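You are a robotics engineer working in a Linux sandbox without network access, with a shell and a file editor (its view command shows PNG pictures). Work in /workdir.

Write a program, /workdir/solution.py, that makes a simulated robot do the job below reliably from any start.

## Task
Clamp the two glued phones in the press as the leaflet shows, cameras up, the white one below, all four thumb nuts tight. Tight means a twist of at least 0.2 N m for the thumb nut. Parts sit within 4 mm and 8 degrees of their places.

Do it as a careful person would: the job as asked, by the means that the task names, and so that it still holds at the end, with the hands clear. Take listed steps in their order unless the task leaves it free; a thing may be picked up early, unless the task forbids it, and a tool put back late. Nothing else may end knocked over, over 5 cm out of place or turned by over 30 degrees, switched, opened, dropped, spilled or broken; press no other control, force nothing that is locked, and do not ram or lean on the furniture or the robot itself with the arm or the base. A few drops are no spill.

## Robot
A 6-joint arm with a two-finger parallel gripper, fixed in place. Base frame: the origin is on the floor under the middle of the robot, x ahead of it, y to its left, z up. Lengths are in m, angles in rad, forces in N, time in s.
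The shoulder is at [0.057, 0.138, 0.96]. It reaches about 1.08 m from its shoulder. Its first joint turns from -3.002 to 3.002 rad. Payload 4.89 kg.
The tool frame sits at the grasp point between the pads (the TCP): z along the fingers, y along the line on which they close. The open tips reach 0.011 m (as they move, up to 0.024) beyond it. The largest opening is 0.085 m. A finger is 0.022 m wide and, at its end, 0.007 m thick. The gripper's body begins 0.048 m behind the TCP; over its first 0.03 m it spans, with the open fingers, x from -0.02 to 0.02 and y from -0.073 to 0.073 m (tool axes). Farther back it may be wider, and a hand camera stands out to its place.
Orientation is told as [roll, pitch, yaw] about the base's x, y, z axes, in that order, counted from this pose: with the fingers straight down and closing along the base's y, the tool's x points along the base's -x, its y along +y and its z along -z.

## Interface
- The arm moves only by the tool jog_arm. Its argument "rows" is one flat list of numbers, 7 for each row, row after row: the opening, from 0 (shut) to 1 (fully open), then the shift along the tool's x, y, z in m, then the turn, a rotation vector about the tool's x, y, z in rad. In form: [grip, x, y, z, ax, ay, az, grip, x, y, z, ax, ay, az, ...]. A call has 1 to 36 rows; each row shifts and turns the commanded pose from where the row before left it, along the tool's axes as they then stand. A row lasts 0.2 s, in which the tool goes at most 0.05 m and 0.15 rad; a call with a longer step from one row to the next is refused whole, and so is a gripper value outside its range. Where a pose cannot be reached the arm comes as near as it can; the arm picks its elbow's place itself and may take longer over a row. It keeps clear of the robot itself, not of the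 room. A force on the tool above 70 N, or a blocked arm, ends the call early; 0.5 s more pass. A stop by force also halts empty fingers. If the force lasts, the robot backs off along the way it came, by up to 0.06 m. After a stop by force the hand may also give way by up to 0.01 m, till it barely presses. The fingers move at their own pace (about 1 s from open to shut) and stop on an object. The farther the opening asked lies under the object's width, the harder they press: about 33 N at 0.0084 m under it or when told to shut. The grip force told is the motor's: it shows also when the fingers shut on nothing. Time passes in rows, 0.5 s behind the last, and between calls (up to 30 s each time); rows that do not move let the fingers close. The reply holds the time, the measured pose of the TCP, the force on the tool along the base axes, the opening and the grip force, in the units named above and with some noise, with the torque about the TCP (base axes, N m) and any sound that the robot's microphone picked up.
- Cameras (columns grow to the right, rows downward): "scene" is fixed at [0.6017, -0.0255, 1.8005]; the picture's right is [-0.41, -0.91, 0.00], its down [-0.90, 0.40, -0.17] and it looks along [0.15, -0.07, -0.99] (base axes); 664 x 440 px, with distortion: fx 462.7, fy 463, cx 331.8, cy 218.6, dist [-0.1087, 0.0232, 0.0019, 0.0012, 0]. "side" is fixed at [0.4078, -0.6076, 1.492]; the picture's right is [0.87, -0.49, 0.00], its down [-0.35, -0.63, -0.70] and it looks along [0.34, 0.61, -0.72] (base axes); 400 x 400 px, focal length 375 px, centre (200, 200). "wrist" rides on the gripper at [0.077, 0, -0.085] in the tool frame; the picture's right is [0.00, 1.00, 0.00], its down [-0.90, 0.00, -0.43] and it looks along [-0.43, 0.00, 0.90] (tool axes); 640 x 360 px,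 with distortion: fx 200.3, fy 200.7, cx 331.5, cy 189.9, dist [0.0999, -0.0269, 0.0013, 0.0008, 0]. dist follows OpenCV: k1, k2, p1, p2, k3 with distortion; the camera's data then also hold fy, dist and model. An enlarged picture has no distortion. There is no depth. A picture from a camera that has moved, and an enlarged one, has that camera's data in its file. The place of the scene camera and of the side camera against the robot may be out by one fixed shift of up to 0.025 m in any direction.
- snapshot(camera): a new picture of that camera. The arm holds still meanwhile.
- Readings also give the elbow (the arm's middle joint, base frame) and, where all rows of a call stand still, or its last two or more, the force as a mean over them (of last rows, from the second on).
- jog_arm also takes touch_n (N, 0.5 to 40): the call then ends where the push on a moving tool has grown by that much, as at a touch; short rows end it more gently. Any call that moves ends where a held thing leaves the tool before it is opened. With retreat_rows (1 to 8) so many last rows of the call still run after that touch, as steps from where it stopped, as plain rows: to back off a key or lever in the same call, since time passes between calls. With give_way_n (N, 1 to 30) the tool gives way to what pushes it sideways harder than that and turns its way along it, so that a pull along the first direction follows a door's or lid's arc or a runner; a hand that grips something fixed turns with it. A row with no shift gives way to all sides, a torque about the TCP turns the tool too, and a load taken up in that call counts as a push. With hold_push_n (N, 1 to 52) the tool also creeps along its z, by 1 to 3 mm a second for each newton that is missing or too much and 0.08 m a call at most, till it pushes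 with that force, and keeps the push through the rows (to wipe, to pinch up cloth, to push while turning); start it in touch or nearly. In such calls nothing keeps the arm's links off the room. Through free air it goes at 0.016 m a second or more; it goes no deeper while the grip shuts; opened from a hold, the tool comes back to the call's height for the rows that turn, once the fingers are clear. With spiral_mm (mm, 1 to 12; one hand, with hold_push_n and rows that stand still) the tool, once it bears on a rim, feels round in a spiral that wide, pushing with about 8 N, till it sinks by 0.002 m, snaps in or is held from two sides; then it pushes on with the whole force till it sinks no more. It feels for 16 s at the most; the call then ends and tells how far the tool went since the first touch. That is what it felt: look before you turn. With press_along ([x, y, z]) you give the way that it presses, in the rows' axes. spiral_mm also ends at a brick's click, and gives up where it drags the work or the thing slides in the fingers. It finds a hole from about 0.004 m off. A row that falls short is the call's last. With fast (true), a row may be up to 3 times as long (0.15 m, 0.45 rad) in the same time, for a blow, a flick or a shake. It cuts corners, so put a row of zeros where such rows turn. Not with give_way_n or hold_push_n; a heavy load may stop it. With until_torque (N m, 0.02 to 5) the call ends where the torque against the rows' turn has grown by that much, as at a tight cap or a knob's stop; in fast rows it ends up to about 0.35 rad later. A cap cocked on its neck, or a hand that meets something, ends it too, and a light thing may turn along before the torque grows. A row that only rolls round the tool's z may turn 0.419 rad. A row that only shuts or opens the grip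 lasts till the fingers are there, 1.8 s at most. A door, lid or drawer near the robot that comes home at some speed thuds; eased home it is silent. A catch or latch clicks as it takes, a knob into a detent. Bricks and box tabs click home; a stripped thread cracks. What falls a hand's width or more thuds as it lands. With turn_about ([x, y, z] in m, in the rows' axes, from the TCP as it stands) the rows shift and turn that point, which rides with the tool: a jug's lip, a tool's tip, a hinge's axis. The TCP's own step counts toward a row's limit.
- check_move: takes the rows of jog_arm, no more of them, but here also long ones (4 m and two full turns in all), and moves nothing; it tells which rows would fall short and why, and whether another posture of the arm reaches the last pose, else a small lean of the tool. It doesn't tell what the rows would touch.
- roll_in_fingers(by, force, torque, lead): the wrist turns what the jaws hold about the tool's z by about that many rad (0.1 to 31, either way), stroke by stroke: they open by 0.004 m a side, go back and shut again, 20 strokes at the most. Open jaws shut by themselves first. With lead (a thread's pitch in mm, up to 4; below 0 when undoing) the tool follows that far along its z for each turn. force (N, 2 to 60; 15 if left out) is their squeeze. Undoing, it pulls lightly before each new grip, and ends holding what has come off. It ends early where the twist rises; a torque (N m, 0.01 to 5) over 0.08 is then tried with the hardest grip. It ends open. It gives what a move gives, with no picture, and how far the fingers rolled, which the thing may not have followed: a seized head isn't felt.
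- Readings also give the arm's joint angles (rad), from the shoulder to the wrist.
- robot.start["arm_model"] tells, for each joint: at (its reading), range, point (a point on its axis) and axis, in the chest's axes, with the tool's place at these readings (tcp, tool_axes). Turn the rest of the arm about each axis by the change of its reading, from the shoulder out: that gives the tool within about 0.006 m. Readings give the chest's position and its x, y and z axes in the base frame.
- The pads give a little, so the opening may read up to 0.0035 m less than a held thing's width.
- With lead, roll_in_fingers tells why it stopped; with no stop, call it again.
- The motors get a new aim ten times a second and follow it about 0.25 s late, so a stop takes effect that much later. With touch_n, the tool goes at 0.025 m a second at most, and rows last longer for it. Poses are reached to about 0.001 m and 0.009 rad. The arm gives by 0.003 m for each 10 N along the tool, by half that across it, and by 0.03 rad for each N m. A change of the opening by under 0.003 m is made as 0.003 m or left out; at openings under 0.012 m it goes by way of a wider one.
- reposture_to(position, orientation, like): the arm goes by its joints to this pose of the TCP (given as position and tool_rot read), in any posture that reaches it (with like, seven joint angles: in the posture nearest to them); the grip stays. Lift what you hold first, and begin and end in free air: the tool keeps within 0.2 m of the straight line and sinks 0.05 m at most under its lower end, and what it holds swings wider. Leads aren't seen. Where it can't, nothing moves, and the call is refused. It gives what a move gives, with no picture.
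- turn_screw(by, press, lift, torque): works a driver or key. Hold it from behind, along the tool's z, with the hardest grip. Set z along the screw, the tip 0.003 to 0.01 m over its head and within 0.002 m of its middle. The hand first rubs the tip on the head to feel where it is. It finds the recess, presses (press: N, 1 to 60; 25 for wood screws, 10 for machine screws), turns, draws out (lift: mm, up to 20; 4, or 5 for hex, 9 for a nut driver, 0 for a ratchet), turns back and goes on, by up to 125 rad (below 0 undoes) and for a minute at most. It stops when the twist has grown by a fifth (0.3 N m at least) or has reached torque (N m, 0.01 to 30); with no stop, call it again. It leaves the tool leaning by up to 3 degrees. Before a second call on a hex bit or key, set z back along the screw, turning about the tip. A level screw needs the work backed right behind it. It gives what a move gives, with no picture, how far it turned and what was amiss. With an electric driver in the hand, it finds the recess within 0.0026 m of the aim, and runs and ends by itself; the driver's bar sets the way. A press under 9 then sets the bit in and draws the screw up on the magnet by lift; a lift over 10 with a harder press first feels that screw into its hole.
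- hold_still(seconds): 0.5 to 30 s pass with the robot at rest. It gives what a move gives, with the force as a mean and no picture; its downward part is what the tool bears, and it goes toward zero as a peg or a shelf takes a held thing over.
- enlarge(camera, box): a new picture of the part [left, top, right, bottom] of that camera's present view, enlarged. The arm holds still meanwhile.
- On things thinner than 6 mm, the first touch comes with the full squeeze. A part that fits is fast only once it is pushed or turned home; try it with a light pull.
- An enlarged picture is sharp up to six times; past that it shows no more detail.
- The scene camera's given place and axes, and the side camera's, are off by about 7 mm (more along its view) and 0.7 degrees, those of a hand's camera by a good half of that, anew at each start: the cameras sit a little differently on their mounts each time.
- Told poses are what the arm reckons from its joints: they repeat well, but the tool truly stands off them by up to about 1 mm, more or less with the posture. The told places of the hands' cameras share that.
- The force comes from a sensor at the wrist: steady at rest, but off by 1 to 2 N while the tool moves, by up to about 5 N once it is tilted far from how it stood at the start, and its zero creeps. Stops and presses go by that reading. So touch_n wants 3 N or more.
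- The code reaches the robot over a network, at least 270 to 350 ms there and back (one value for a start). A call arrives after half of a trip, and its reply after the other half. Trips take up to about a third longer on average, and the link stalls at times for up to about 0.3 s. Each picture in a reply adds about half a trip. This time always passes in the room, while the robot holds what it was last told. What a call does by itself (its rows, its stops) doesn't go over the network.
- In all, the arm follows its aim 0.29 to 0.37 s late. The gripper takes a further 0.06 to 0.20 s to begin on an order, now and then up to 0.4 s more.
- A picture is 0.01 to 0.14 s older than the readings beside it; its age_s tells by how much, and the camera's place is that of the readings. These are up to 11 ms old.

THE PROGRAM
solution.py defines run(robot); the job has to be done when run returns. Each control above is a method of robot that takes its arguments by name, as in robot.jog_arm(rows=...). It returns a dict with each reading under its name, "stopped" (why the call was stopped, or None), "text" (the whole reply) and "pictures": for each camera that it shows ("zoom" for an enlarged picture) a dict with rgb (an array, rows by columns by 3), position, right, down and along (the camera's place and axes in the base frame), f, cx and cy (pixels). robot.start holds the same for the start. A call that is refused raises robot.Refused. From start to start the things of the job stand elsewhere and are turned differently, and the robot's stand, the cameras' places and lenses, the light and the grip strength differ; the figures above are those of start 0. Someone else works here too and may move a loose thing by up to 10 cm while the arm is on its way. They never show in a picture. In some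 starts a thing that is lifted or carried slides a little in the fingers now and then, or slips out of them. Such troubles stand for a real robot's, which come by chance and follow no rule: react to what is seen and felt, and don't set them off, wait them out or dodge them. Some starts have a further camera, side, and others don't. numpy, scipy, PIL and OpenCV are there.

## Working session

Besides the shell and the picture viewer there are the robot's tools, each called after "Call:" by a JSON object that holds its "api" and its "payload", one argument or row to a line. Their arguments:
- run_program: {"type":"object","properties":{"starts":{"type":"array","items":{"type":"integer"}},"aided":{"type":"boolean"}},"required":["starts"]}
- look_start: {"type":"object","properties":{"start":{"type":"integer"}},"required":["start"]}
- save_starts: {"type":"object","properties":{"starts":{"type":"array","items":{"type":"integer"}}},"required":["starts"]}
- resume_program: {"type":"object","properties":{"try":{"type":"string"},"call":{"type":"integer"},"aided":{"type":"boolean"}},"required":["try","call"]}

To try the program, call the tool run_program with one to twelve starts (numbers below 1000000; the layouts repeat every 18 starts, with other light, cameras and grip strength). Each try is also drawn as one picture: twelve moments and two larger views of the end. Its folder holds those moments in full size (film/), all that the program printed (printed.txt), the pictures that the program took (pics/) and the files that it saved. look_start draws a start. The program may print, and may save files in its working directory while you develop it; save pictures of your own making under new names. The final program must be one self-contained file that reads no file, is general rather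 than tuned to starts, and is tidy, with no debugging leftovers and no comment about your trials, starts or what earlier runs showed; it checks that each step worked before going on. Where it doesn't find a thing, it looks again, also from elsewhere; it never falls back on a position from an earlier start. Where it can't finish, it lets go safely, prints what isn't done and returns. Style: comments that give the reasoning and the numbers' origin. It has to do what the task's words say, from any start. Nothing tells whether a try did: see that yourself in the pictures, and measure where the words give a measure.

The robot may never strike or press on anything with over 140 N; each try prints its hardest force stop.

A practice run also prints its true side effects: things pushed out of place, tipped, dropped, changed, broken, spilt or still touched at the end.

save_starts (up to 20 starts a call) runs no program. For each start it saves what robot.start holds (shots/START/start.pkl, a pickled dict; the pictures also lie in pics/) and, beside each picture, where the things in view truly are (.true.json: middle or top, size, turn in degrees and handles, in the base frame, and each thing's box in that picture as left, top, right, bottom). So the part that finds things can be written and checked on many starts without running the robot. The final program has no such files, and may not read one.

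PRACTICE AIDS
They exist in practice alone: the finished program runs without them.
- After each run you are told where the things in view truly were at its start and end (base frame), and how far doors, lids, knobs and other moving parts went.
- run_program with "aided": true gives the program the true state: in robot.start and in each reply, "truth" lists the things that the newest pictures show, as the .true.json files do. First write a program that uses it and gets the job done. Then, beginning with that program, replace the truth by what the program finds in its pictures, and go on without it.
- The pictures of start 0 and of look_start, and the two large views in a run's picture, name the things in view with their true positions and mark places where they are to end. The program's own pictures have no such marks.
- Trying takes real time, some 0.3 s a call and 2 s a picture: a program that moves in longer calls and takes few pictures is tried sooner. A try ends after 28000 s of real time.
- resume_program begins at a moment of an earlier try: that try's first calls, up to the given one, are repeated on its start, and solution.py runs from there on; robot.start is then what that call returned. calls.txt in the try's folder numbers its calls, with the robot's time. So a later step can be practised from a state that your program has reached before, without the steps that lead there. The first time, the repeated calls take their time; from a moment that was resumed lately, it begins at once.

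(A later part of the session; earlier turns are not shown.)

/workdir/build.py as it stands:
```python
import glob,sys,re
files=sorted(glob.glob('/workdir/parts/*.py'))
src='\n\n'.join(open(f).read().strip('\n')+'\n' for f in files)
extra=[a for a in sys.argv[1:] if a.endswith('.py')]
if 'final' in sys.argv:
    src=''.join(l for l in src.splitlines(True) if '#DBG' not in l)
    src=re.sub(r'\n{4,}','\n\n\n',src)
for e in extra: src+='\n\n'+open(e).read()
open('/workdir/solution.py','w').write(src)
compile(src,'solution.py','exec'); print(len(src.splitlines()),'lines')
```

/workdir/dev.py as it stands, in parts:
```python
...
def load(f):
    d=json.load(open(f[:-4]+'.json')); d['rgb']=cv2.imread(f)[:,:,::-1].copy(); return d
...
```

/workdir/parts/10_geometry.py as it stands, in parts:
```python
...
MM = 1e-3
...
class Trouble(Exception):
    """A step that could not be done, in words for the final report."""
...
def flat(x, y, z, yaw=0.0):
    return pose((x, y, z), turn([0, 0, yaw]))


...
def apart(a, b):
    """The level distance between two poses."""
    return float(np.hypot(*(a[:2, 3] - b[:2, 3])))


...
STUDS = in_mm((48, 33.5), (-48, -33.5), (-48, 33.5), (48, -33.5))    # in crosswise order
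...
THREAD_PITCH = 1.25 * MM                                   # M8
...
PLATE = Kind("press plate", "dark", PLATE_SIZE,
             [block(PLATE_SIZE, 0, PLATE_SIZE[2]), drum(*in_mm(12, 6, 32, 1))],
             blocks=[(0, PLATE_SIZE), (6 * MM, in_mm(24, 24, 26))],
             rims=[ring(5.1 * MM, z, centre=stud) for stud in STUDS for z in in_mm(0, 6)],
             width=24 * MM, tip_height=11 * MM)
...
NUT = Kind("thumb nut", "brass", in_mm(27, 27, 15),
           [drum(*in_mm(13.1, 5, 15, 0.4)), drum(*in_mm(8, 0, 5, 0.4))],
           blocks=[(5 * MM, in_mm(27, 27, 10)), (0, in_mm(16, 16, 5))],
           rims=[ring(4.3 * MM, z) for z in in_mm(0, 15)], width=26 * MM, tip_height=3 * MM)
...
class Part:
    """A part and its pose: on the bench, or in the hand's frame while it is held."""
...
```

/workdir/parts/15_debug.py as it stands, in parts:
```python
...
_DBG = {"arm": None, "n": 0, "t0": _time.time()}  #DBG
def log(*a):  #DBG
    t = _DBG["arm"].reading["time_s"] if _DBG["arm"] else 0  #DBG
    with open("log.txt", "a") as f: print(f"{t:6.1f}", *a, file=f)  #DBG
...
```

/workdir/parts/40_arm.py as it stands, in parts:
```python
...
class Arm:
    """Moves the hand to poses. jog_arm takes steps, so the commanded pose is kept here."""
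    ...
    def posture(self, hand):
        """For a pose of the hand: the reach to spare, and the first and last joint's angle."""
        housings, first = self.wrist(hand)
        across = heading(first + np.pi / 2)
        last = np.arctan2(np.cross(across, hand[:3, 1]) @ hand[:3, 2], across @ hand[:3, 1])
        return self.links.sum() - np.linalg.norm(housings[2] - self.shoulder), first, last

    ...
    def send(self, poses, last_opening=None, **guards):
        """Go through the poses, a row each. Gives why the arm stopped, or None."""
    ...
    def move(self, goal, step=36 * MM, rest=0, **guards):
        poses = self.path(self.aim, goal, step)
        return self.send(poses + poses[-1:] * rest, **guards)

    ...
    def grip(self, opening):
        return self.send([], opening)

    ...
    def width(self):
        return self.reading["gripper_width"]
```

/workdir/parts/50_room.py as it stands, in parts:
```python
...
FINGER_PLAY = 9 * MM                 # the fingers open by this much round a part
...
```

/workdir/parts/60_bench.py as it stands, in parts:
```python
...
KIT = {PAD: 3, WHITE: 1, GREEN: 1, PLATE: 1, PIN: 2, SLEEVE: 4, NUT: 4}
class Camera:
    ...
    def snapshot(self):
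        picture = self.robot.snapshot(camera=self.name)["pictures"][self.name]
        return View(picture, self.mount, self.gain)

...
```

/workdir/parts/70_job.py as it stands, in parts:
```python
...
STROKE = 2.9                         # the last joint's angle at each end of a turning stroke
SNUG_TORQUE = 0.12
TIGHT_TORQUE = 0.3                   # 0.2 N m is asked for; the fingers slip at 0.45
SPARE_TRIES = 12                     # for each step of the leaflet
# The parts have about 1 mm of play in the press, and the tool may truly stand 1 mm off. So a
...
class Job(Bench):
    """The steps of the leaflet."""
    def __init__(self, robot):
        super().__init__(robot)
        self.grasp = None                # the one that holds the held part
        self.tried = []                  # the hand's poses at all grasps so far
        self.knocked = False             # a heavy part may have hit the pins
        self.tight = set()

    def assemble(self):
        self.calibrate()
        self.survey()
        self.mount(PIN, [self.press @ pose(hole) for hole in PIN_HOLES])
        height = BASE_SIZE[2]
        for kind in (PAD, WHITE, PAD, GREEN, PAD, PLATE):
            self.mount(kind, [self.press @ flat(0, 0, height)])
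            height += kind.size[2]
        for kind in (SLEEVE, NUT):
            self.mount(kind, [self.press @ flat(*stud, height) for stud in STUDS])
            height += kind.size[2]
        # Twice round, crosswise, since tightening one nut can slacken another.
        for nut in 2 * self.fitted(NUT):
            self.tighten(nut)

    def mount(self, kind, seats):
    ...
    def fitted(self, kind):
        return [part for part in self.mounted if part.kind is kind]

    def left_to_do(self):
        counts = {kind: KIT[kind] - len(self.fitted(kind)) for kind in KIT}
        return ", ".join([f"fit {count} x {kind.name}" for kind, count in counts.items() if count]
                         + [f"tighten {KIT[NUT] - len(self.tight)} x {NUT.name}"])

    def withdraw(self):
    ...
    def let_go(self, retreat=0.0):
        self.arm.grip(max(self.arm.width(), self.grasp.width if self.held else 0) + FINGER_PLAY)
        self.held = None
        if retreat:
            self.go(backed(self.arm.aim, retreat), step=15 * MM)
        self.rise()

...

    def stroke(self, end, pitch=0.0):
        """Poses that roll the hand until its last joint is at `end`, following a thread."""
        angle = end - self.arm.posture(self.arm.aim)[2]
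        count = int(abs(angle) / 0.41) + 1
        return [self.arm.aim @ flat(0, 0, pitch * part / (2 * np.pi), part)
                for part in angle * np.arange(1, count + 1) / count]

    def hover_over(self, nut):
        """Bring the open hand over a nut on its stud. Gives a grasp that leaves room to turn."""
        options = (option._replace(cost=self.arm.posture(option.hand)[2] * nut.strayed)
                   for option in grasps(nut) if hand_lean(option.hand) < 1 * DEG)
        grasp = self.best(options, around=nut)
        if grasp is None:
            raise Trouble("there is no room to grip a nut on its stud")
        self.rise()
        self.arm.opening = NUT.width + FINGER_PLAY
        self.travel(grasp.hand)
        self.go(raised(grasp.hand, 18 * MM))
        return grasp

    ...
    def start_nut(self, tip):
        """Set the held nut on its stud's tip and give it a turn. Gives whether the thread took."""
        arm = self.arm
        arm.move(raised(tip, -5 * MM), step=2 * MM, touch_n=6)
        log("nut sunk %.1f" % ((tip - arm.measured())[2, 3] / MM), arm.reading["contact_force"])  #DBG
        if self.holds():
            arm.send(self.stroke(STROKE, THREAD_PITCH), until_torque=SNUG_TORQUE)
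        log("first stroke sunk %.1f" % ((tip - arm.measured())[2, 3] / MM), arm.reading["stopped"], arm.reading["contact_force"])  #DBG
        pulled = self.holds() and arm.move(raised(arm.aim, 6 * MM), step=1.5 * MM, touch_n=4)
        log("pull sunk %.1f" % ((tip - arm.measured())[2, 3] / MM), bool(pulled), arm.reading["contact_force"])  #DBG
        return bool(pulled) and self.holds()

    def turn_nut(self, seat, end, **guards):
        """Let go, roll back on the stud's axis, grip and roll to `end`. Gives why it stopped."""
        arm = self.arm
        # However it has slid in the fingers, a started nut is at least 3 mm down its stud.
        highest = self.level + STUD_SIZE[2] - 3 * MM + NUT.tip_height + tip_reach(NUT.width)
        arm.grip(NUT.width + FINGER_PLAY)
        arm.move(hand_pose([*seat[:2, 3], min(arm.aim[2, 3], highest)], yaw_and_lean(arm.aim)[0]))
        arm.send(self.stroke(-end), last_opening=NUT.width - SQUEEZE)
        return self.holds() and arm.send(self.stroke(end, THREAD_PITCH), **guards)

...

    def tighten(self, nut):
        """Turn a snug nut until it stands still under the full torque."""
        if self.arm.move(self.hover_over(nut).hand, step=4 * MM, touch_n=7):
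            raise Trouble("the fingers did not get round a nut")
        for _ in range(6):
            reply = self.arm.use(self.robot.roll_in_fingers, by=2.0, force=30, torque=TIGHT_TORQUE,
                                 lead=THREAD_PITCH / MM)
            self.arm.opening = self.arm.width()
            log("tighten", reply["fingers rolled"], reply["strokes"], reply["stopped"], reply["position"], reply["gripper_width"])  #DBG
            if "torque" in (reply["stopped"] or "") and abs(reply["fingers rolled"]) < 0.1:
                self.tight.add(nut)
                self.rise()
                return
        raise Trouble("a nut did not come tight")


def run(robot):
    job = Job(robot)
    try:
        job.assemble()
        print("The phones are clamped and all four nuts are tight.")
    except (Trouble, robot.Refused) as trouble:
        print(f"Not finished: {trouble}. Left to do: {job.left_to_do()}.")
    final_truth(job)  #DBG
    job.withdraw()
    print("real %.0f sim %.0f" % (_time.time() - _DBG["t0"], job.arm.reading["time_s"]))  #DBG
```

```bash
cd /workdir && cat parts/60_bench.py
```

```text
# ---------------------------------------------------------------- the bench

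BENCH_GUESS = 0.75                   # a usual bench height: only where the search begins
CARRY_HEIGHT = 125 * MM              # clears a nut on a stud's tip (106 mm)
SEARCH_HEIGHT = 195 * MM             # clears a pad that stands on end in the press
WORK_AREA = in_mm((-460, -310), (380, 300))    # round the press, from the wall to the next job
# The hand keeps out of these boxes round the press (lowest x, y, highest x, y, height): the
# wall, the things at the back of the bench, the next job and that job's leaflet.
KEEP_OUT = in_mm((-900, -400, -465, 700, 900), (-465, 350, 900, 700, 120),
                 (345, -250, 900, 350, 60), (385, 150, 900, 350, 300))
KIT = {PAD: 3, WHITE: 1, GREEN: 1, PLATE: 1, PIN: 2, SLEEVE: 4, NUT: 4}


class Camera:
    """One of the robot's cameras, with what has been learned about it."""

    def __init__(self, robot, name):
        self.robot = robot
        self.name = name
        self.mount = np.eye(4)
        self.gain = 1.0
        self.plain = View(robot.start["pictures"][name], self.mount)

    def snapshot(self):
        picture = self.robot.snapshot(camera=self.name)["pictures"][self.name]
        return View(picture, self.mount, self.gain)

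    def balance(self, view):
        """Set the colours by the mat in a view. Gives the mat's pixels, or None."""
        mat = mat_pixels(view)
        if mat is not None:
            self.gain = self.gain * MAT_COLOUR / np.median(view.rgb[mat], 0)
        return mat

    def pixels(self, points, told=None):
        return self.plain.project(points, (self.plain.told if told is None else told) @ self.mount)

    def enlarge(self, pixels):
        """An enlarged view that holds these pixels; more than six times adds nothing."""
        size = np.array(self.plain.clear.shape[::-1])
        low, high = np.clip(pixels.min(0), 0, size), np.clip(pixels.max(0), 0, size)
        half = np.maximum((high - low) / 2, size / 12)
        middle = np.clip((low + high) / 2, half, size - half)
        box = [int(round(edge)) for edge in (*(middle - half), *(middle + half))]
        reply = self.robot.enlarge(camera=self.name, box=box)
        _DBG["truth"] = reply.get("truth")  #DBG
        return View(reply["pictures"]["zoom"], self.mount, self.gain)


class Bench:
    """Knows where things are, and takes the hand to them."""

    def __init__(self, robot):
        self.robot = robot
        self.arm = Arm(robot)
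        _DBG["arm"], _DBG["job"] = self.arm, self  #DBG
        self.scene = Camera(robot, "scene")
        self.wrist = Camera(robot, "wrist")
        self.camera_in_hand = inverse(self.arm.measured()) @ self.wrist.plain.told
        self.level = BENCH_GUESS
        self.press = None                # at bench level
        self.mat = None                  # its lowest and highest corner in the press's frame
        self.rack = None
        self.surroundings = []           # as (pose, size), like all obstacles
        self.loose = []
        self.mounted = []
        self.held = None
        self.clue = None                 # where a part that has left the map was last

    # ---- moving

    def holds(self):
        """Is the part still in the fingers? Without it they shut as far as they were told."""
        return self.held is not None and self.arm.width() > self.arm.opening + 2 * MM

    def has_dropped(self):
        return self.held is not None and not self.holds()

    def burden(self):
        """Points on the hand and on what it holds."""
        points = hand_cloud(round(self.arm.width(), 3))
        return points if self.held is None else np.vstack([points, self.held.cloud()])

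    def carry_height(self):
        tops = [part.outline()[:, 2].max() - self.level + 20 * MM for part in self.loose]
        return max(tops + [CARRY_HEIGHT if self.clue is None else SEARCH_HEIGHT])

    def aloft(self, hand, height=None):
        """The pose moved up or down so that the lowest point of hand and load is at `height`."""
        lowest = apply(hand, self.burden())[:, 2].min() - self.level
        return self.arm.within_reach(raised(hand, (height or self.carry_height()) - lowest))

    def go(self, hand, step=36 * MM, floor=None):
        """A move through free air, nowhere lower than `floor`.

        A part that slips out ends it, and the caller sees to that.
        """
        hand = self.arm.within_reach(hand)
        for _ in range(3):
            poses = self.arm.path(self.arm.aim, hand, step)
            if floor:
                poses = [max(at, self.aloft(at, floor), key=lambda at: at[2, 3]) for at in poses]
            stopped = self.arm.send(poses)
            if stopped: log("go stopped:", stopped[:70], self.arm.width())  #DBG
            if self.has_dropped() or self.arm.is_at(hand):
                return
            if stopped and "left the tool" not in stopped:
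                raise Trouble(f"the arm met something on its way ({stopped})")
        log("go failed", show(hand), show(self.arm.measured()), self.arm.reading["joint angles"], self.arm.reading["text"][:300])  #DBG
        raise OutOfReach("the arm does not reach as far as it needs to")

    def rise(self):
        """Lift to carrying height; straight up for the first 4 cm, out of holes and off studs."""
        top = self.aloft(self.arm.aim)
        climb = top[2, 3] - self.arm.aim[2, 3]
        if apart(top, self.arm.aim) > 1 * MM and climb > 45 * MM:
            self.go(raised(self.arm.aim, 40 * MM), step=20 * MM)
        if climb > 3 * MM and not self.has_dropped():
            self.go(top, step=25 * MM)

    def travel(self, hand, height=None):
        """Over everything on the bench, and round what is taller, to above a pose."""
        self.rise()
        for stop in self.route(self.arm.aim, self.aloft(hand, height)):
            if not self.has_dropped():
                self.go(stop, floor=min(height or 1, self.carry_height()) - 3 * MM)

    def route(self, start, goal):
        """The stops of a way: straight or, near the leaflet or the wall, by the mat's front."""
        def in_front(hand):
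            x, y, z = apply(inverse(self.press), hand[:3, 3])
            x = np.clip(x, *self.mat[:, 0] + in_mm(50, -70))
            return pose(apply(self.press, [x, min(y, -30 * MM), z]), hand[:3, :3])

        def room(poses):
            return min(self.gaps(hand, self.burden(), self.surroundings).min() for hand in poses)

        if not self.surroundings:
            return [goal]
        routes = ([goal], [in_front(start), goal], [in_front(goal), goal],
                  [in_front(start), in_front(goal), goal])
        enough = min(25 * MM, room([start, goal]) - 3 * MM)
        return max(routes, key=lambda stops: min(enough, room(
            hand for leg in zip([start] + stops, stops) for hand in self.arm.path(*leg))))

    def park(self, towards):
        """Clear the scene camera's view: drawn in, and turned to the side away from the wall."""
        bearing = max(self.arm.bearing(towards) - 50 * DEG, SWING_LIMIT + 25 * DEG)
        self.travel(hand_pose(self.arm.shoulder + 0.38 * heading(bearing), bearing), 0.235)

    # ---- room

    def solids(self, but=None):
        fixed = [(self.press, BASE_SIZE)]
        fixed += [(self.press @ flat(*stud, 0), STUD_SIZE) for stud in STUDS]
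        parts = self.loose + self.mounted + [self.rack] * (self.rack is not None)
        return (fixed + [solid for part in parts if part is not but for solid in part.solids()]
                + self.surroundings)

    def gaps(self, hand, points, solids):
        """How far the wrist and some points of the hand stay from each obstacle."""
        return np.minimum(clearances(apply(hand, points), solids).min(1),
                          clearances(self.arm.wrist(hand)[0], solids).min(1) - HOUSING_RADIUS)

    def off_mat(self, points):
        """How far points stand out beyond the mat."""
        local = apply(inverse(self.press), points)[:, :2]
        return max((self.mat[0] - local).max(), (local - self.mat[1]).max())

    def strain(self, option, solids, target, load):
        """What a pose of the hand costs for want of reach and room: endless without them."""
        hand, cloud = option.hand, hand_cloud(option.width)
        points = apply(hand, cloud)
        if hand_lean(hand) > MAX_LEAN or points[:, 2].min() < self.level + 0.8 * MM:
            return np.inf
        spare, _, last = self.arm.posture(hand)
        spare = min(spare, self.arm.posture(raised(hand, 45 * MM))[0])
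        if (spare < 6 * MM or abs(last) > ROLL_LIMIT or self.arm.is_cramped(hand)
                or self.arm.wrist(hand)[0][:, 2].min() < self.level + HOUSING_RADIUS
                or target and clearances(points, target).min() < -1.5 * MM):
            return np.inf
        gaps = self.gaps(hand, cloud if load is None else np.vstack([cloud, load]), solids)
        if gaps.min() < 0:
            return np.inf
        # Only the mat is known for sure to hold nothing but the job's own things.
        local = apply(inverse(self.press), points)
        beyond = max(self.mat[0, 0] - local[:, 0].min(), *(local[:, :2].max(0) - self.mat[1]), 0)
        return ((np.clip(12 * MM - gaps, 0, None) ** 2).sum() / (4 * MM) ** 2
                + 2 * (beyond / (50 * MM)) ** 2 + 4 * max(0, 1 - spare / (25 * MM))
                + 0.3 * abs(last - self.arm.posture(self.arm.aim)[2]))

    def best(self, options, around=None, load=None):
        """The best option that is in reach and has room, or None.

        `around` is a part that the fingers are to go round, `load` more points that need room.
        """
        solids, target = self.solids(but=around), around and around.solids()
        chosen, lowest = None, np.inf
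        t0, n = _time.time(), 0  #DBG
        for option in sorted(options, key=lambda option: option.cost):
            if option.cost >= lowest:
                break
            n += 1  #DBG
            cost = option.cost + self.strain(option, solids, target, load)
            if cost < lowest:
                chosen, lowest = option, cost
        if chosen and chosen.width < FULL_OPENING: log("  best of %d (%.1fs) cost %.1f/%.1f gap %.1f" % (n, _time.time() - t0, chosen.cost, lowest, self.gaps(chosen.hand, hand_cloud(chosen.width), solids).min() / MM), "yaw/lean", *[np.round(np.array(a) / DEG) for a in yaw_and_lean(chosen.hand)], "spare %.3f j6 %.2f" % self.arm.posture(chosen.hand)[::2], "w %.1f" % (chosen.width / MM), chosen.square)  #DBG
        if not chosen: log("  best of %d: none" % n)  #DBG
        return chosen

    # ---- looking

    def look(self, points, margin):
        """An enlarged hand camera view of some points and a margin round them."""
        hand = self.arm.measured()
        around = np.vstack([points + margin * heading(yaw) for yaw in np.arange(4) * np.pi / 2])
        view = self.wrist.enlarge(self.wrist.pixels(around, hand @ self.camera_in_hand))
        # Only a finger's near half can hide what lies between the fingers.
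        for side in (1, -1):
            view.hide(apply(self.hand_in(view), [
                (x, side * (y + 0.5 * MM), z) for z, half, inner, outer
                in finger_sections(self.arm.width()) for x in (0, half) for y in (inner, outer)]))
        return view

    def hand_in(self, view):
        """The hand's pose at a view; the camera's told pose has more digits than the tool's."""
        return view.told @ inverse(self.camera_in_hand)

    def spot_press(self):
        """The press as the scene camera sees it, with the arm out of the way."""
        for attempt in range(3):
            view = self.scene.snapshot() if attempt else self.scene.plain
            mat = self.scene.balance(view)
            middle = self.arm.aim[:3, 3]
            if mat is not None:
                ray = view.camera[:3, :3] @ [*(np.median(np.argwhere(mat), 0)[::-1] - view.centre)
                                             / view.focal, 1]
                middle = view.camera[:3, 3] + ray * (self.level - view.camera[2, 3]) / ray[2]
            self.park(middle)
            found = find([self.scene.snapshot()], BASE, np.r_[middle[:2], self.level], 0.35,
                         depth=30 * MM)
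            if found and found[0][0] > 0.55:
                return self.facing_robot(found[0][1])
        raise Trouble("the press is not to be seen")

    def facing_robot(self, press):
        """The press looks the same from both sides; its y is to point away from the robot."""
        away = press[:2, 1] @ (press[:2, 3] - self.arm.shoulder[:2]) > 0
        return press if away else press @ flat(0, 0, 0, np.pi)

    def calibrate(self):
        """Measure the press and the bench height, and correct both cameras by them."""
        spotted = self.spot_press()
        self.level = spotted[2, 3]
        press = self.approach_press(spotted)
        self.level = press[2, 3]
        # Opposite views cancel the camera's error; two heights and side steps tell a turn
        # of the camera from a shift.
        sights = []
        for yaw, x, y, height in ((180, 0, 0, 0.17), (90, 0.04, -0.02, 0.125),
                                  (90, -0.04, -0.02, 0.17), (0, 0, 0, 0.115)):
            self.travel(hand_pose(apply(press, [x, y, 0]), yaw_of(press) + yaw * DEG), height)
            view = self.look(apply(press, BASE.body), 20 * MM)
            frame, score = refine(view, BASE, press, 12 * MM, 15 * MM)
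            log("calib", round(score, 2), show(inverse(press) @ frame), sketch(view, [(BASE, frame)], "base"))  #DBG
            if score > 0.45:
                sights.append((view, frame))
        if len(sights) < 3:
            raise Trouble("the press could not be measured")
        press = adjust(press, sights, 30 * MM)[0]
        self.level = press[2, 3] = self.feel_top(press) - BASE_SIZE[2]
        self.press, self.wrist.mount = adjust(press, sights, 0)
        log("press", show(self.press), "mount", show(self.wrist.mount), "scene", show(inverse(self.press) @ spotted))  #DBG
        told = self.scene.plain.told
        self.scene.mount = inverse(told) @ self.press @ inverse(spotted) @ told

    def approach_press(self, spotted):
        """Find the press with the hand camera; the scene camera is off by up to 3 cm."""
        for attempt, yaw in enumerate((90, 180, 0)):
            self.travel(hand_pose(apply(spotted, [0, -0.03, 0]), yaw_of(spotted) + yaw * DEG), 0.19)
            if attempt == 0:
                self.wrist.balance(self.wrist.snapshot())
            view = self.look(apply(spotted, BASE.body), 70 * MM)
            centres = spotted[:3, 3] + np.outer(in_mm(-45, -30, -15, 0, 15, 30, 45), UP)
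            found = [pair for at in centres for pair in find([view], BASE, at, 0.17, depth=15 * MM)]
            score, press = max(found, key=lambda pair: pair[0], default=(0, None))
            log("first sight", round(score, 2))  #DBG
            if score > 0.5:
                return self.facing_robot(press)
        raise Trouble("the hand camera does not find the press")

    def feel_top(self, press):
        """The height of the press's top, by a touch of the shut fingers."""
        hand = hand_pose(apply(press, [0, 0, BASE_SIZE[2] + tip_reach(0)]), yaw_of(press))
        self.arm.opening = 0.0
        self.travel(hand)
        self.go(raised(hand, 20 * MM))
        if not self.arm.move(raised(hand, -25 * MM), step=1.5 * MM, touch_n=3.5):
            raise Trouble("the press is not where it was seen")
        self.arm.use(self.robot.hold_still, seconds=0.5)
        log("touch", self.arm.reading["position"], "off by %.1f" % ((self.arm.measured() - hand)[2, 3] / MM))  #DBG
        return self.arm.measured()[2, 3] - tip_reach(0)

    # ---- the map of loose parts

    def missing(self, kind):
        """How many parts of a kind are neither mounted nor on the map."""
        return KIT[kind] - sum(part.kind is kind for part in self.mounted + self.loose)

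    def known(self):
        return ([Part(BASE, self.press)] + [self.rack] * (self.rack is not None)
                + self.mounted + self.loose)

    def in_work_area(self, point):
        local = apply(inverse(self.press), point)[:2]
        return (WORK_AREA[0] < local).all() and (local < WORK_AREA[1]).all()

    def overview(self):
        """The work area in four enlarged pictures of the scene camera."""
        self.park(self.press[:3, 3])
        corners = self.scene.pixels(apply(self.press, list(product(*WORK_AREA.T, [0]))))
        low = np.maximum(corners.min(0), 0)
        size = np.minimum(corners.max(0), self.scene.plain.clear.shape[::-1]) - low
        return [self.scene.enlarge(low + size * (0.44 * np.array([i, j]) + [[0], [0.56]]))
                for i in (0, 1) for j in (0, 1)]

    def survey(self):
        """Map the mat, the leaflet and the parts as they lie at the start."""
        views, centre = self.overview(), self.press[:3, 3]
        self.mat = mat_corners(views, self.press)
        log("mat", np.round(self.mat.ravel() / MM))  #DBG
        self.surroundings = [(self.press @ flat((x0 + x1) / 2, (y0 + y1) / 2, 0),
                              np.array([x1 - x0, y1 - y0, height]))
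                             for x0, y0, x1, y1, height in KEEP_OUT] + [self.find_leaflet()]
        sightings = [(score, kind, frame) for kind in [RACK, *KIT] if kind is not PIN
                     for score, frame in find(views, kind, centre, 0.52)]
        for score, kind, frame in sorted(sightings, key=lambda sighting: -sighting[0]):
            frame[2, 3] = self.level
            taken = any(apart(frame, other.frame) < 0.4 * (kind.size[1] + other.kind.size[1])
                        for other in self.known())
            if taken or not self.in_work_area(frame[:3, 3]):
                continue
            if kind is RACK:
                self.rack = self.rack or Part(RACK, frame)
            elif self.missing(kind):
                self.loose.append(Part(kind, frame))
                self.loose[-1].note_lens(best_view(views, frame))
            log("  stock", kind.name, round(score, 2), np.round((inverse(self.press) @ frame)[:2, 3] / MM))  #DBG
        for hole in RACK_HOLES if self.rack else ():
            frame = self.rack.frame @ pose(hole)
            frame, score = refine(best_view(views, frame), PIN, frame, 4 * MM, 0)
            self.loose += [Part(PIN, frame)] * (score > 0.25)

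    def find_leaflet(self):
        """The leaflet on its light stand behind the mat, as an obstacle with a margin."""
        guess = self.press @ flat(50 * MM, self.mat[1, 1] + 65 * MM, 0)
        guesses = grid(x=(-0.12, 0.12, 0.008), y=(-0.07, 0.07, 0.004), yaw=(-0.35, 0.35, 0.025))
        spread = [0.05, 0.05, 0.003, 0.01, 0, 0.2]
        frame, share = fit([self.scene.snapshot()], LEAFLET, guess, spread, guess, guesses, 4 * MM)
        log("leaflet", round(share, 2), show(inverse(self.press) @ frame))  #DBG
        size = LEAFLET.size + in_mm(30, 30, 30)
        if share < 0.4:
            # Not made out: keep clear of all the room that it could take up.
            frame, size = guess, size + in_mm(140, 80, 0)
        return frame @ pose(axes=turn([-25 * DEG, 0, 0])), size

    # ---- searching

    def forget(self, part):
        """Take a part that is not where it was thought to be off the map."""
        self.loose.remove(part)
        self.clue = part.middle()

    def search(self, kind, seats):
        """Find a part that is not on the map. Gives whether one was found."""
        for spot in self.likely_spots(kind):
            self.clue = spot
            score, part = self.examine(kind, spot, seats)
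            if score > 0.15 and np.hypot(*(part.middle() - spot)[:2]) > 70 * MM:
                score, part = self.examine(kind, part.middle(), seats)
            if score > 0.52:             # parts score 0.6 and more, look-alikes under 0.5
                self.loose.append(part)
                self.clue = None
                return True
        return False

    def likely_spots(self, kind):
        """Where it was last, then where the scene camera sees its like, then all over the mat."""
        tried = [self.clue] * (self.clue is not None)
        yield from tried
        views, centre = self.overview(), self.press[:3, 3]
        for view in views:
            view.hide(apply(self.surroundings[-1][0], filling(self.surroundings[-1][1])[0]))
            for part in self.known():
                if part.kind.tint == kind.tint:
                    view.hide(part.cloud(4 * MM))
        spots = [frame[:3, 3] for _, frame in find(views, kind, centre, 0.52)]
        spots = list(filter(self.in_work_area, [*spots, *blots(views, kind, centre, 0.52)]))
        log("  spots", np.round(apply(inverse(self.press), np.reshape(spots, (-1, 3)))[:, :2] / MM).tolist())  #DBG
        all_over = apply(self.press, list(product((0, -0.22, 0.22), (0.03, -0.14), [0])))
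        for spot in [*spots[:5], *all_over]:
            if all(np.hypot(*(spot - other)[:2]) > 50 * MM for other in tried):
                tried.append(spot)
                yield spot

    def examine(self, kind, spot, seats):
        """Look at a spot from five sides. Gives the likeliest new part there, and its score."""
        spot = np.r_[spot[:2], self.level]
        self.rise()
        self.arm.grip(FULL_OPENING)
        stands = [self.best(
            Option(self.aloft(hand_pose(spot - back * heading(yaw + by), yaw + by)),
                   abs(by) / (6 * DEG) + abs(back - 110 * MM) / (15 * MM), FULL_OPENING)
            for by, back in product(np.array([0, -18, 18]) * DEG, np.arange(-90, 280, 40) * MM))
            for yaw in yaw_of(self.press) + (18 + 72 * np.arange(5)) * DEG]
        views = []
        hands = [stand.hand for stand in stands if stand]
        for hand in sorted(hands, key=lambda hand: self.arm.posture(hand)[2]):
            self.travel(hand)
            views.append(self.look(np.array([spot, spot + 80 * MM * UP]), SEARCH_HALF))
        if len(views) < 2:
            return 0.0, None
        dump(kind, spot, views, self, seats)  #DBG
        mat = apply(self.press, list(product(*self.mat.T, [0])))
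        space = Space(views, kind, spot, self.known(), self.solids(), mat)
        score, part = make_out(views, space, kind, seats)
        log("examined", kind.name, np.round(apply(inverse(self.press), spot)[:2] / MM), "score %.2f at" % score, np.round(apply(inverse(self.press), part.middle()) / MM, 1), "lean %.0f" % (lean_of(part.frame) / DEG), sheet(views, part), check_truth(part))  #DBG
        return score, part
```

```bash
cd /workdir && cp -r parts parts_v2 && python3 - <<'EOF'
p='parts/70_job.py'
s=open(p).read()
s=s.replace('''TIGHT_TORQUE = 0.3                   # 0.2 N m is asked for; the fingers slip at 0.45
''','''TIGHT_TORQUE = 0.28                  # 0.2 N m is asked for; the rest is for the sensor's error
NOTCH = 0.12                         # the turn between two readings of the twist
''')
s=s.replace('''        self.tight = set()
''','''        self.tight = {}                  # for each nut, as it was last felt
''')
s=s.replace('''        # Twice round, crosswise, since tightening one nut can slacken another.
        for nut in 2 * self.fitted(NUT):
            self.tighten(nut)
''','''        # Twice round, crosswise: a nut may turn on once the others share its load.
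        for nut in 2 * self.fitted(NUT):
            self.tight[nut] = self.tighten(nut)
            self.let_go()
        if not all(self.tight.values()):
            raise Trouble("a nut did not come tight")
''')
s=s.replace('''        counts = {kind: KIT[kind] - len(self.fitted(kind)) for kind in KIT}
        return ", ".join([f"fit {count} x {kind.name}" for kind, count in counts.items() if count]
                         + [f"tighten {KIT[NUT] - len(self.tight)} x {NUT.name}"])
''','''        steps = [("fit", KIT[kind] - len(self.fitted(kind)), kind) for kind in KIT]
        steps.append(("tighten", KIT[NUT] - sum(self.tight.values()), NUT))
        return ", ".join(f"{verb} {count} x {kind.name}" for verb, count, kind in steps if count)
''')
s=s.replace('''        options = (option._replace(cost=self.arm.posture(option.hand)[2] * nut.strayed)
''','''        options = (option._replace(cost=self.arm.posture(option.hand)[2])
''')
old=s[s.index('    def stroke(self, end, pitch=0.0):'):s.index('    def hover_over(self, nut):')]
new='''    def screwed(self, angle, pitch=THREAD_PITCH):
        """The hand's pose after a roll that follows a thread."""
        return self.arm.aim @ flat(0, 0, pitch * angle / (2 * np.pi), angle)

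    def stroke(self, end, pitch=THREAD_PITCH):
        """Poses that roll the hand until its last joint is at `end`."""
        angle = end - self.arm.posture(self.arm.aim)[2]
        count = int(abs(angle) / 0.41) + 1
        return [self.screwed(angle * (done + 1) / count, pitch) for done in range(count)]

'''
s=s.replace(old,new)
s=s.replace("self.stroke(STROKE, THREAD_PITCH)","self.stroke(STROKE)")
s=s.replace("self.stroke(-end), last_opening","self.stroke(-end, pitch=0), last_opening")
s=s.replace("self.stroke(end, THREAD_PITCH)","self.stroke(end)")
old=s[s.index('    def tighten(self, nut):'):s.index('\n\ndef run(robot):')]
new='''    def tighten(self, nut):
        """Turn a snug nut on, notch by notch, with the hardest grip. Gives whether it is tight.

        Friction on the sleeve alone can take 0.35 N m, so the twist does not tell that a nut
        is home. It is when it stands still: the ribs of its rim then force the fingers apart.
        """
        arm = self.arm
        if arm.move(self.hover_over(nut).hand, step=4 * MM, touch_n=7):
            raise Trouble("the fingers did not get round a nut")
        for _ in range(3):
            idle, twist = arm.reading["moment"][2], 0.0
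            arm.grip(0)
            narrowest = arm.width()
            log("tighten: idle", idle, "grip", arm.reading["gripper_force"], narrowest)  #DBG
            trace = []  #DBG
            for _ in range(int((STROKE - arm.posture(arm.aim)[2]) / NOTCH)):
                if arm.send([self.screwed(NOTCH)] * 3):
                    log("tighten stopped", arm.reading["stopped"], trace)  #DBG
                    return False
                before, twist = twist, arm.reading["moment"][2] - idle
                narrowest = min(narrowest, arm.width())
                trace.append("%.0f/%.0f" % (100 * twist, 1e4 * arm.width() - 240))  #DBG
                if "crack" in arm.reading["text"]: log("CRACK", arm.reading["text"])  #DBG
                if arm.width() > narrowest + 1 * MM and max(before, twist) > TIGHT_TORQUE:
                    log("tight", *trace, arm.reading["position"], arm.reading["contact_force"])  #DBG
                    return True
            log("tighten stroke over", *trace)  #DBG
            arm.grip(NUT.width + FINGER_PLAY)
            arm.send(self.stroke(-STROKE, pitch=0))
        return False
'''
s=s.replace(old,new)
open(p,'w').write(s)
EOF
grep -n "\.use(" parts/*.py
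cat > xtight.py <<'EOF'


def run(robot):
    job = Job.__new__(Job)
    job.robot = robot
    job.arm = Arm(robot); job.arm.opening = job.arm.width()
    _DBG["arm"] = job.arm
    job.level = 0.73
    job.press = flat(0.6898, -0.0304, 0.73, -np.pi / 2)
    job.mat = np.array([[-0.35, -0.25], [0.33, 0.13]])
    job.rack = None; job.surroundings = []; job.loose = []; job.held = None; job.clue = None
    job.mounted = [Part(PLATE, job.press @ flat(0, 0, 0.062))] + [Part(NUT, job.press @ flat(*stud, 0.082)) for stud in STUDS]
    def nut_truth():
        t = robot.snapshot(camera="wrist").get("truth") or []
        return [(x["centre"][:2], x["yaw"]) for x in t if "nut" in str(x.get("name"))]
    for nut in 2 * job.fitted(NUT):
        ok = job.tighten(nut)
        job.let_go()
        log(ok, nut_truth())
EOF
python3 build.py xtight.py
```

```text
parts/60_bench.py:300:        self.arm.use(self.robot.hold_still, seconds=0.5)
2174 lines
```

Call:
{"api": "resume_program", "payload": {
  "try": "021_start62",
  "call": 560,
  "aided": true
}}

```text
start 62: the program ran to its end; ended at 1577 s after 102 calls; force stops 0; side effects: none; picture: runs/024_start62/film.png
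truly, at the start (base frame, m): silicone pad middle [0.663, 0.301, 0.734], turned -50.0 degrees; glued phone middle [0.514, -0.233, 0.735], turned -107.0 degrees; silicone pad middle [0.868, 0.296, 0.734], turned 72.0 degrees; glued phone middle [0.622, -0.235, 0.735], turned -91.0 degrees; silicone pad middle [0.565, 0.061, 0.734], turned 81.0 degrees; press plate middle [0.743, -0.224, 0.746], turned -120.0 degrees; stop pin middle [0.795, 0.195, 0.761], turned -90.0 degrees; stop pin middle [0.795, 0.155, 0.761], turned -90.0 degrees; buffer sleeve middle [0.656, 0.117, 0.737], turned -95.0 degrees; buffer sleeve middle [0.594, -0.126, 0.737], turned -100.0 degrees; buffer sleeve middle [0.762, 0.086, 0.737], turned 96.0 degrees; buffer sleeve middle [0.704, -0.343, 0.737], turned 134.0 degrees; thumb nut middle [0.674, 0.169, 0.737], turned -145.0 degrees; thumb nut middle [0.489, 0.135, 0.737], turned 14.0 degrees; thumb nut middle [0.492, -0.078, 0.737], turned 26.0 degrees; thumb nut middle [0.58, -0.071, 0.737], turned -76.0 degrees
truly, at the end (base frame, m): silicone pad middle [0.69, -0.03, 0.769], turned -91.0 degrees; glued phone middle [0.689, -0.031, 0.76], turned -90.0 degrees; silicone pad middle [0.69, -0.03, 0.786], turned 90.0 degrees; glued phone middle [0.689, -0.031, 0.778], turned -90.0 degrees; silicone pad middle [0.689, -0.03, 0.751], turned 90.0 degrees; press plate middle [0.69, -0.03, 0.806], turned -90.0 degrees; stop pin middle [0.69, -0.101, 0.763], turned -90.0 degrees; buffer sleeve middle [0.656, 0.018, 0.805], turned -104.0 degrees; buffer sleeve middle [0.722, -0.078, 0.805], turned -91.0 degrees; buffer sleeve middle [0.722, 0.018, 0.805], turned 84.0 degrees; buffer sleeve middle [0.656, -0.078, 0.805], turned 147.0 degrees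; thumb nut middle [0.656, -0.078, 0.82], turned -60.0 degrees; thumb nut middle [0.656, 0.018, 0.82], turned -12.0 degrees; thumb nut middle [0.723, -0.078, 0.82], turned -35.0 degrees; thumb nut middle [0.723, 0.018, 0.82], turned -132.0 degrees; press base middle [0.689, -0.03, 0.776], turned -90.0 degrees
```

```bash
cd /workdir && grep -v "best of" runs/024_start62/log.txt | cut -c1-260
```

```text
1406.7 tighten: idle -0.01 grip 41.9 0.0269
1415.6 tight 12/24 1/12 64/12 63/20 46/29 [0.7231, -0.0784, 0.8378] [-1.2, -0.3, -1.8]
1419.8 True [([0.656, -0.078], -55.0), ([0.656, 0.018], -11.0), ([0.723, -0.078], -35.0), ([0.723, 0.018], -86.0)]
1428.1 tighten: idle -0.01 grip 41.7 0.0252
1433.9 tight 65/12 58/20 47/29 [0.6555, 0.018, 0.8381] [-0.4, -0.2, -2.7]
1437.8 True [([0.656, -0.078], -55.0), ([0.656, 0.018], -11.0), ([0.723, -0.078], -35.0), ([0.723, 0.018], -86.0)]
1445.2 tighten: idle 0.0 grip 41.5 0.0264
1468.9 tight 30/24 29/24 32/24 44/24 27/24 27/24 50/24 35/29 13/29 1/24 -16/17 53/12 54/20 38/29 [0.7236, 0.0179, 0.8381] [1.3, -1.0, -6.6]
1473.4 True [([0.656, -0.078], -55.0), ([0.656, 0.018], -12.0), ([0.723, -0.078], -35.0), ([0.723, 0.018], -132.0)]
1482.6 tighten: idle -0.01 grip 42.0 0.026
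1496.4 tight 59/20 43/29 29/29 18/29 0/20 16/12 69/17 51/24 [0.6562, -0.079, 0.8375] [-1.4, -2.2, -1.9]
1500.5 True [([0.656, -0.078], -60.0), ([0.656, 0.018], -12.0), ([0.723, -0.078], -35.0), ([0.723, 0.018], -132.0)]
1508.8 tighten: idle -0.01 grip 41.8 0.0269
1517.8 tight 8/24 2/12 70/12 58/20 45/29 [0.723, -0.0783, 0.8378] [-0.8, 1.3, -1.7]
1522.0 True [([0.656, -0.078], -60.0), ([0.656, 0.018], -12.0), ([0.723, -0.078], -35.0), ([0.723, 0.018], -132.0)]
1530.2 tighten: idle -0.03 grip 42.4 0.0248
1533.4 tight 62/12 62/20 [0.6561, 0.0173, 0.8398] [-0.3, 0.4, 0.5]
1536.6 True [([0.656, -0.078], -60.0), ([0.656, 0.018], -12.0), ([0.723, -0.078], -35.0), ([0.723, 0.018], -132.0)]
1544.1 tighten: idle -0.04 grip 41.8 0.0264
1556.3 tight 39/29 33/29 16/29 -4/20 31/8 65/17 55/24 [0.7233, 0.0172, 0.8375] [0.4, -0.1, -6.2]
1560.9 True [([0.656, -0.078], -60.0), ([0.656, 0.018], -12.0), ([0.723, -0.078], -35.0), ([0.723, 0.018], -132.0)]
1568.7 tighten: idle -0.01 grip 41.2 0.0252
1572.8 tight 58/20 41/29 [0.6561, -0.0788, 0.8379] [-2.3, 0.8, -1.7]
1576.8 True [([0.656, -0.078], -60.0), ([0.723, -0.078], -35.0), ([0.723, 0.018], -132.0)]
```

```bash
cd /workdir
cat parts/20_vision.py
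```

```text
# ---------------------------------------------------------------- pictures

class View:
    """A picture with its camera. `mount` corrects the told pose, `gain` the colour cast."""

    def __init__(self, picture, mount, gain=1.0):
        self.rgb = (picture["rgb"] * gain).astype(np.float32)
        self.soft = cv2.GaussianBlur(self.rgb, (0, 0), 0.8)
        axes = np.array([picture["right"], picture["down"], picture["along"]], float).T
        self.told = pose(picture["position"], Rotation.from_matrix(axes).as_matrix())
        self.camera = self.told @ mount
        self.focal = np.array([picture["f"], picture.get("fy", picture["f"])], float)
        # The told centre counts from the picture's corner, arrays from a pixel's middle.
        self.centre = np.array([picture["cx"], picture["cy"]], float) - 0.5
        self.dist = picture.get("dist")
        self.clear = np.ones(self.rgb.shape[:2], np.uint8)

    def project(self, points, camera=None):
        camera = self.camera if camera is None else camera
        local = (np.asarray(points) - camera[:3, 3]) @ camera[:3, :3]
        xy = local[..., :2] / np.maximum(local[..., 2:], 1 * MM)
        if self.dist is not None:
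            k1, k2, p1, p2, k3 = self.dist
            x, y = xy[..., 0], xy[..., 1]
            r2 = x * x + y * y
            held = np.minimum(r2, 3.5)   # the polynomial folds back beyond the picture
            gain = 1 + held * (k1 + held * (k2 + held * k3))
            xy = np.stack([x * gain + 2 * p1 * x * y + p2 * (r2 + 2 * x * x),
                           y * gain + 2 * p2 * x * y + p1 * (r2 + 2 * y * y)], -1)
        return xy * self.focal + self.centre

    def scale(self, point):
        """Pixels per metre at a point."""
        return self.focal[0] / max((point - self.camera[:3, 3]) @ self.camera[:3, 2], 0.02)

    def margin(self, point):
        """How far inside the picture's border a point is seen, in pixels."""
        uv = self.project(point)
        return min(*uv, *(self.clear.shape[::-1] - uv))

    def paint(self, image, corners, value):
        """Fill a convex body's outline in an image of this view's size."""
        outline = cv2.convexHull(np.clip(self.project(corners), -2e4, 2e4).astype(np.int32))
        cv2.fillConvexPoly(image, outline, value)

    def hide(self, corners):
        """Mark what lies behind a convex body as unseen."""
        self.paint(self.clear, corners, 0)

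    def facing(self, frame):
        """Which face of a part is in view: 1 its top, -1 its underside, 0 neither."""
        height = frame[:3, 2] @ (self.camera[:3, 3] - frame[:3, 3])
        return np.sign(height) * (abs(height) > 0.05)

    def sees(self, uv):
        height, width = self.clear.shape
        u, v = np.rint(uv[..., 0]).astype(int), np.rint(uv[..., 1]).astype(int)
        inside = (u > 1) & (u < width - 2) & (v > 1) & (v < height - 2)
        return inside & (self.clear[np.clip(v, 0, height - 1), np.clip(u, 0, width - 1)] > 0)

    def sample(self, uv):
        return np.stack([map_coordinates(self.soft[..., c], [uv[..., 1], uv[..., 0]], order=1,
                                         mode="nearest") for c in range(3)], -1)

    def colour(self, frame, points):
        """The median colour at those of a part's points that are in view, or None."""
        uv = self.project(apply(frame, points))
        uv = uv[self.sees(uv)]
        return np.median(self.sample(uv), 0) if len(uv) > len(points) / 4 else None


def contour(view, kind, frame, count=160):
    """Points (part frame) on the edges that the view should show, with their normals."""
    def seen(points):
        return view.project(apply(frame, points)).astype(np.float32)

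    def spaced(loop, number):
        loop = np.vstack([loop, loop[:1]])
        step = np.diff(seen(loop).astype(float), axis=0)
        length = np.linalg.norm(step, axis=1) + 1e-9
        run = np.r_[0, np.cumsum(length)]
        at = (np.arange(number) + 0.5) / number * run[-1]
        i = np.searchsorted(run, at) - 1
        return np.c_[loop[i] + (loop[i + 1] - loop[i]) * ((at - run[i]) / length[i])[:, None],
                     np.c_[step[i, 1], -step[i, 0]] / length[i, None]]

    hulls = [piece[cv2.convexHull(seen(piece), returnPoints=False)[:, 0]] for piece in kind.pieces]
    edges = [spaced(hull, number) for hull, number in zip(hulls, (count, count // 2))]
    if len(hulls) > 1:
        # Only the outline of both pieces together is sure to show.
        edges = [edge[[cv2.pointPolygonTest(other, uv, False) < 0
                       for uv in seen(edge[:, :3]).tolist()]]
                 for edge, other in zip(edges, map(seen, hulls[::-1]))]
    rims = [rim for rim in kind.rims if (1 if rim[0, 2] else -1) == view.facing(frame)]
    edges = np.vstack(edges + [spaced(rim, count // 3 // len(rims)) for rim in rims])
    return edges[:, :3], edges[:, 3:]


def find_edges(view, uv, normals, reach):
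    """The colour step on each normal within `reach` pixels: its place and if it is there."""
    steps = np.linspace(-reach, reach, 2 * int(min(max(2 * reach, 6), 24)) + 1)
    across = normals[:, None] * steps[None, :, None] + uv[:, None]
    ahead = view.sample(across + 0.6 * normals[:, None])
    behind = view.sample(across - 0.6 * normals[:, None])
    slope = np.linalg.norm(ahead - behind, axis=2)
    peak = (slope[:, 1:-1] >= slope[:, :-2]) & (slope[:, 1:-1] >= slope[:, 2:])
    # Of two steps of like strength the nearer is meant.
    best = np.argmax(peak * slope[:, 1:-1] * (1 - 0.6 * (steps[1:-1] / reach) ** 2), 1) + 1
    row = np.arange(len(uv))
    low, top, high = (slope[row, best + k] for k in (-1, 0, 1))
    offset = steps[best] + (steps[1] - steps[0]) * np.clip(
        0.5 * (low - high) / np.minimum(low - 2 * top + high, -1e-6), -1, 1)
    # Grain alone gives steps of about 2 levels, more in bright places.
    level = ahead[row, best].mean(1)
    found = peak[row, best - 1] & (top > 3.5 + 0.025 * level) & view.sees(uv)
    return uv + normals * offset[:, None], found


class Edges:
    """The edges that a view shows within `reach` of where a part's should be."""

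    def __init__(self, view, kind, frame, reach, count=160):
        self.view = view
        self.scale = view.scale(frame[:3, 3])
        points, normals = contour(view, kind, frame, count)
        uv = view.project(apply(frame, points))
        self.expected = max(view.sees(uv).sum(), 0.45 * len(uv))
        uv, found = find_edges(view, uv, normals, reach * self.scale)
        self.points, self.normals, self.uv = points[found], normals[found], uv[found]

    def misses(self, frame, camera=None):
        off = self.view.project(apply(frame, self.points), camera) - self.uv
        return (off * self.normals).sum(1) / self.scale


def solve(misses, spread, start, width):
    """Robust least squares for misses(x) (in m), x being held near 0 by its `spread`."""
    free = np.flatnonzero(spread)
    x = np.array(start, float)
    for _ in range(4):
        miss = misses(x)
        slopes = np.stack([(misses(x + 1e-5 * np.eye(len(x))[i]) - miss) / 1e-5 for i in free], 1)
        # Neighbouring edge points share their errors: each counts as good to 1 mm only.
        weight = 1 / (1 + (miss / width) ** 2) / MM ** 2
        hold = 1 / spread[free] ** 2
        x[free] -= np.linalg.solve(slopes.T @ (slopes * weight[:, None]) + np.diag(hold),
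                                   slopes.T @ (weight * miss) + hold * x[free])
    return x


def best_guess(view, kind, frame, pivot, guesses, grain):
    """Of many changes to a part's pose, the one that lays its edges on the picture's."""
    shrink = min(1.0, 1.5 / (view.scale(frame[:3, 3]) * grain))
    small = cv2.resize(view.rgb, None, fx=shrink, fy=shrink, interpolation=cv2.INTER_AREA)
    small = cv2.GaussianBlur(np.log(small + 25), (0, 0), 0.8)
    down, right = np.gradient(small, axis=(0, 1))
    points, normals = contour(view, kind, frame, 90)
    points = apply(inverse(pivot) @ frame, points)
    moved = np.einsum("gij,pj->gpi", turn(guesses[:, 3:]), points) + guesses[:, None, :3]
    uv = view.project(apply(pivot, moved))
    seen = view.sees(uv)
    u, v = (np.clip(np.rint((uv[..., i] + 0.5) * shrink - 0.5), 0, small.shape[1 - i] - 1)
            .astype(int) for i in (0, 1))
    slope = np.linalg.norm(right[v, u] * normals[:, :1] + down[v, u] * normals[:, 1:], axis=2)
    score = (seen * slope / (slope + 0.12)).sum(1) / np.maximum(seen.sum(1), 0.5 * len(points))
    span = np.maximum(np.abs(guesses).max(0), 1e-9)
    return guesses[np.argmax(score * (1 - 0.08 * np.linalg.norm(guesses / span, axis=1)))]


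def grid(**ranges):
    """All pose changes within the given (lowest, highest, step) of some of the six."""
    axes = [np.arange(ranges[name][0], ranges[name][1] + 1e-9, ranges[name][2])
            if name in ranges else [0.0] for name in ("x", "y", "z", "roll", "pitch", "yaw")]
    return np.stack(np.meshgrid(*axes), -1).reshape(-1, 6)


def fit(views, kind, frame, spread, pivot, guesses=None, grain=1 * MM):
    """Lay a part's edges on the pictures'. Gives its pose and the share of edges that fit.

    The part is moved along and about the axes of `pivot`: first by the best of `guesses`,
    then finely. `spread` tells how far off each of the six may be (0: known).
    """
    # Views from different postures of the arm agree to about 1 mm only.
    fine = max(0.35 * MM if len(views) == 1 else 0.9 * MM, 0.7 / views[0].scale(frame[:3, 3]))
    local = inverse(pivot) @ frame

    def placed(x):
        return pivot @ nudge(x) @ local

    def misses(x):
        at = placed(x)
        return np.concatenate([edge.misses(at) for edge in edges])

    x = np.zeros(6) if guesses is None else best_guess(views[0], kind, frame, pivot, guesses, grain)
    for reach in np.maximum([2.5 * grain, 1.5 * grain, 2.5 * fine, 0], 2 * fine):
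        edges = [Edges(view, kind, placed(x), reach) for view in views]
        if len(misses(x)) < 20:
            return frame, 0.0
        x = solve(misses, np.array(spread, float), x, reach / 4)
    return placed(x), float((np.abs(misses(x)) < fine).sum() / sum(edge.expected for edge in edges))
```

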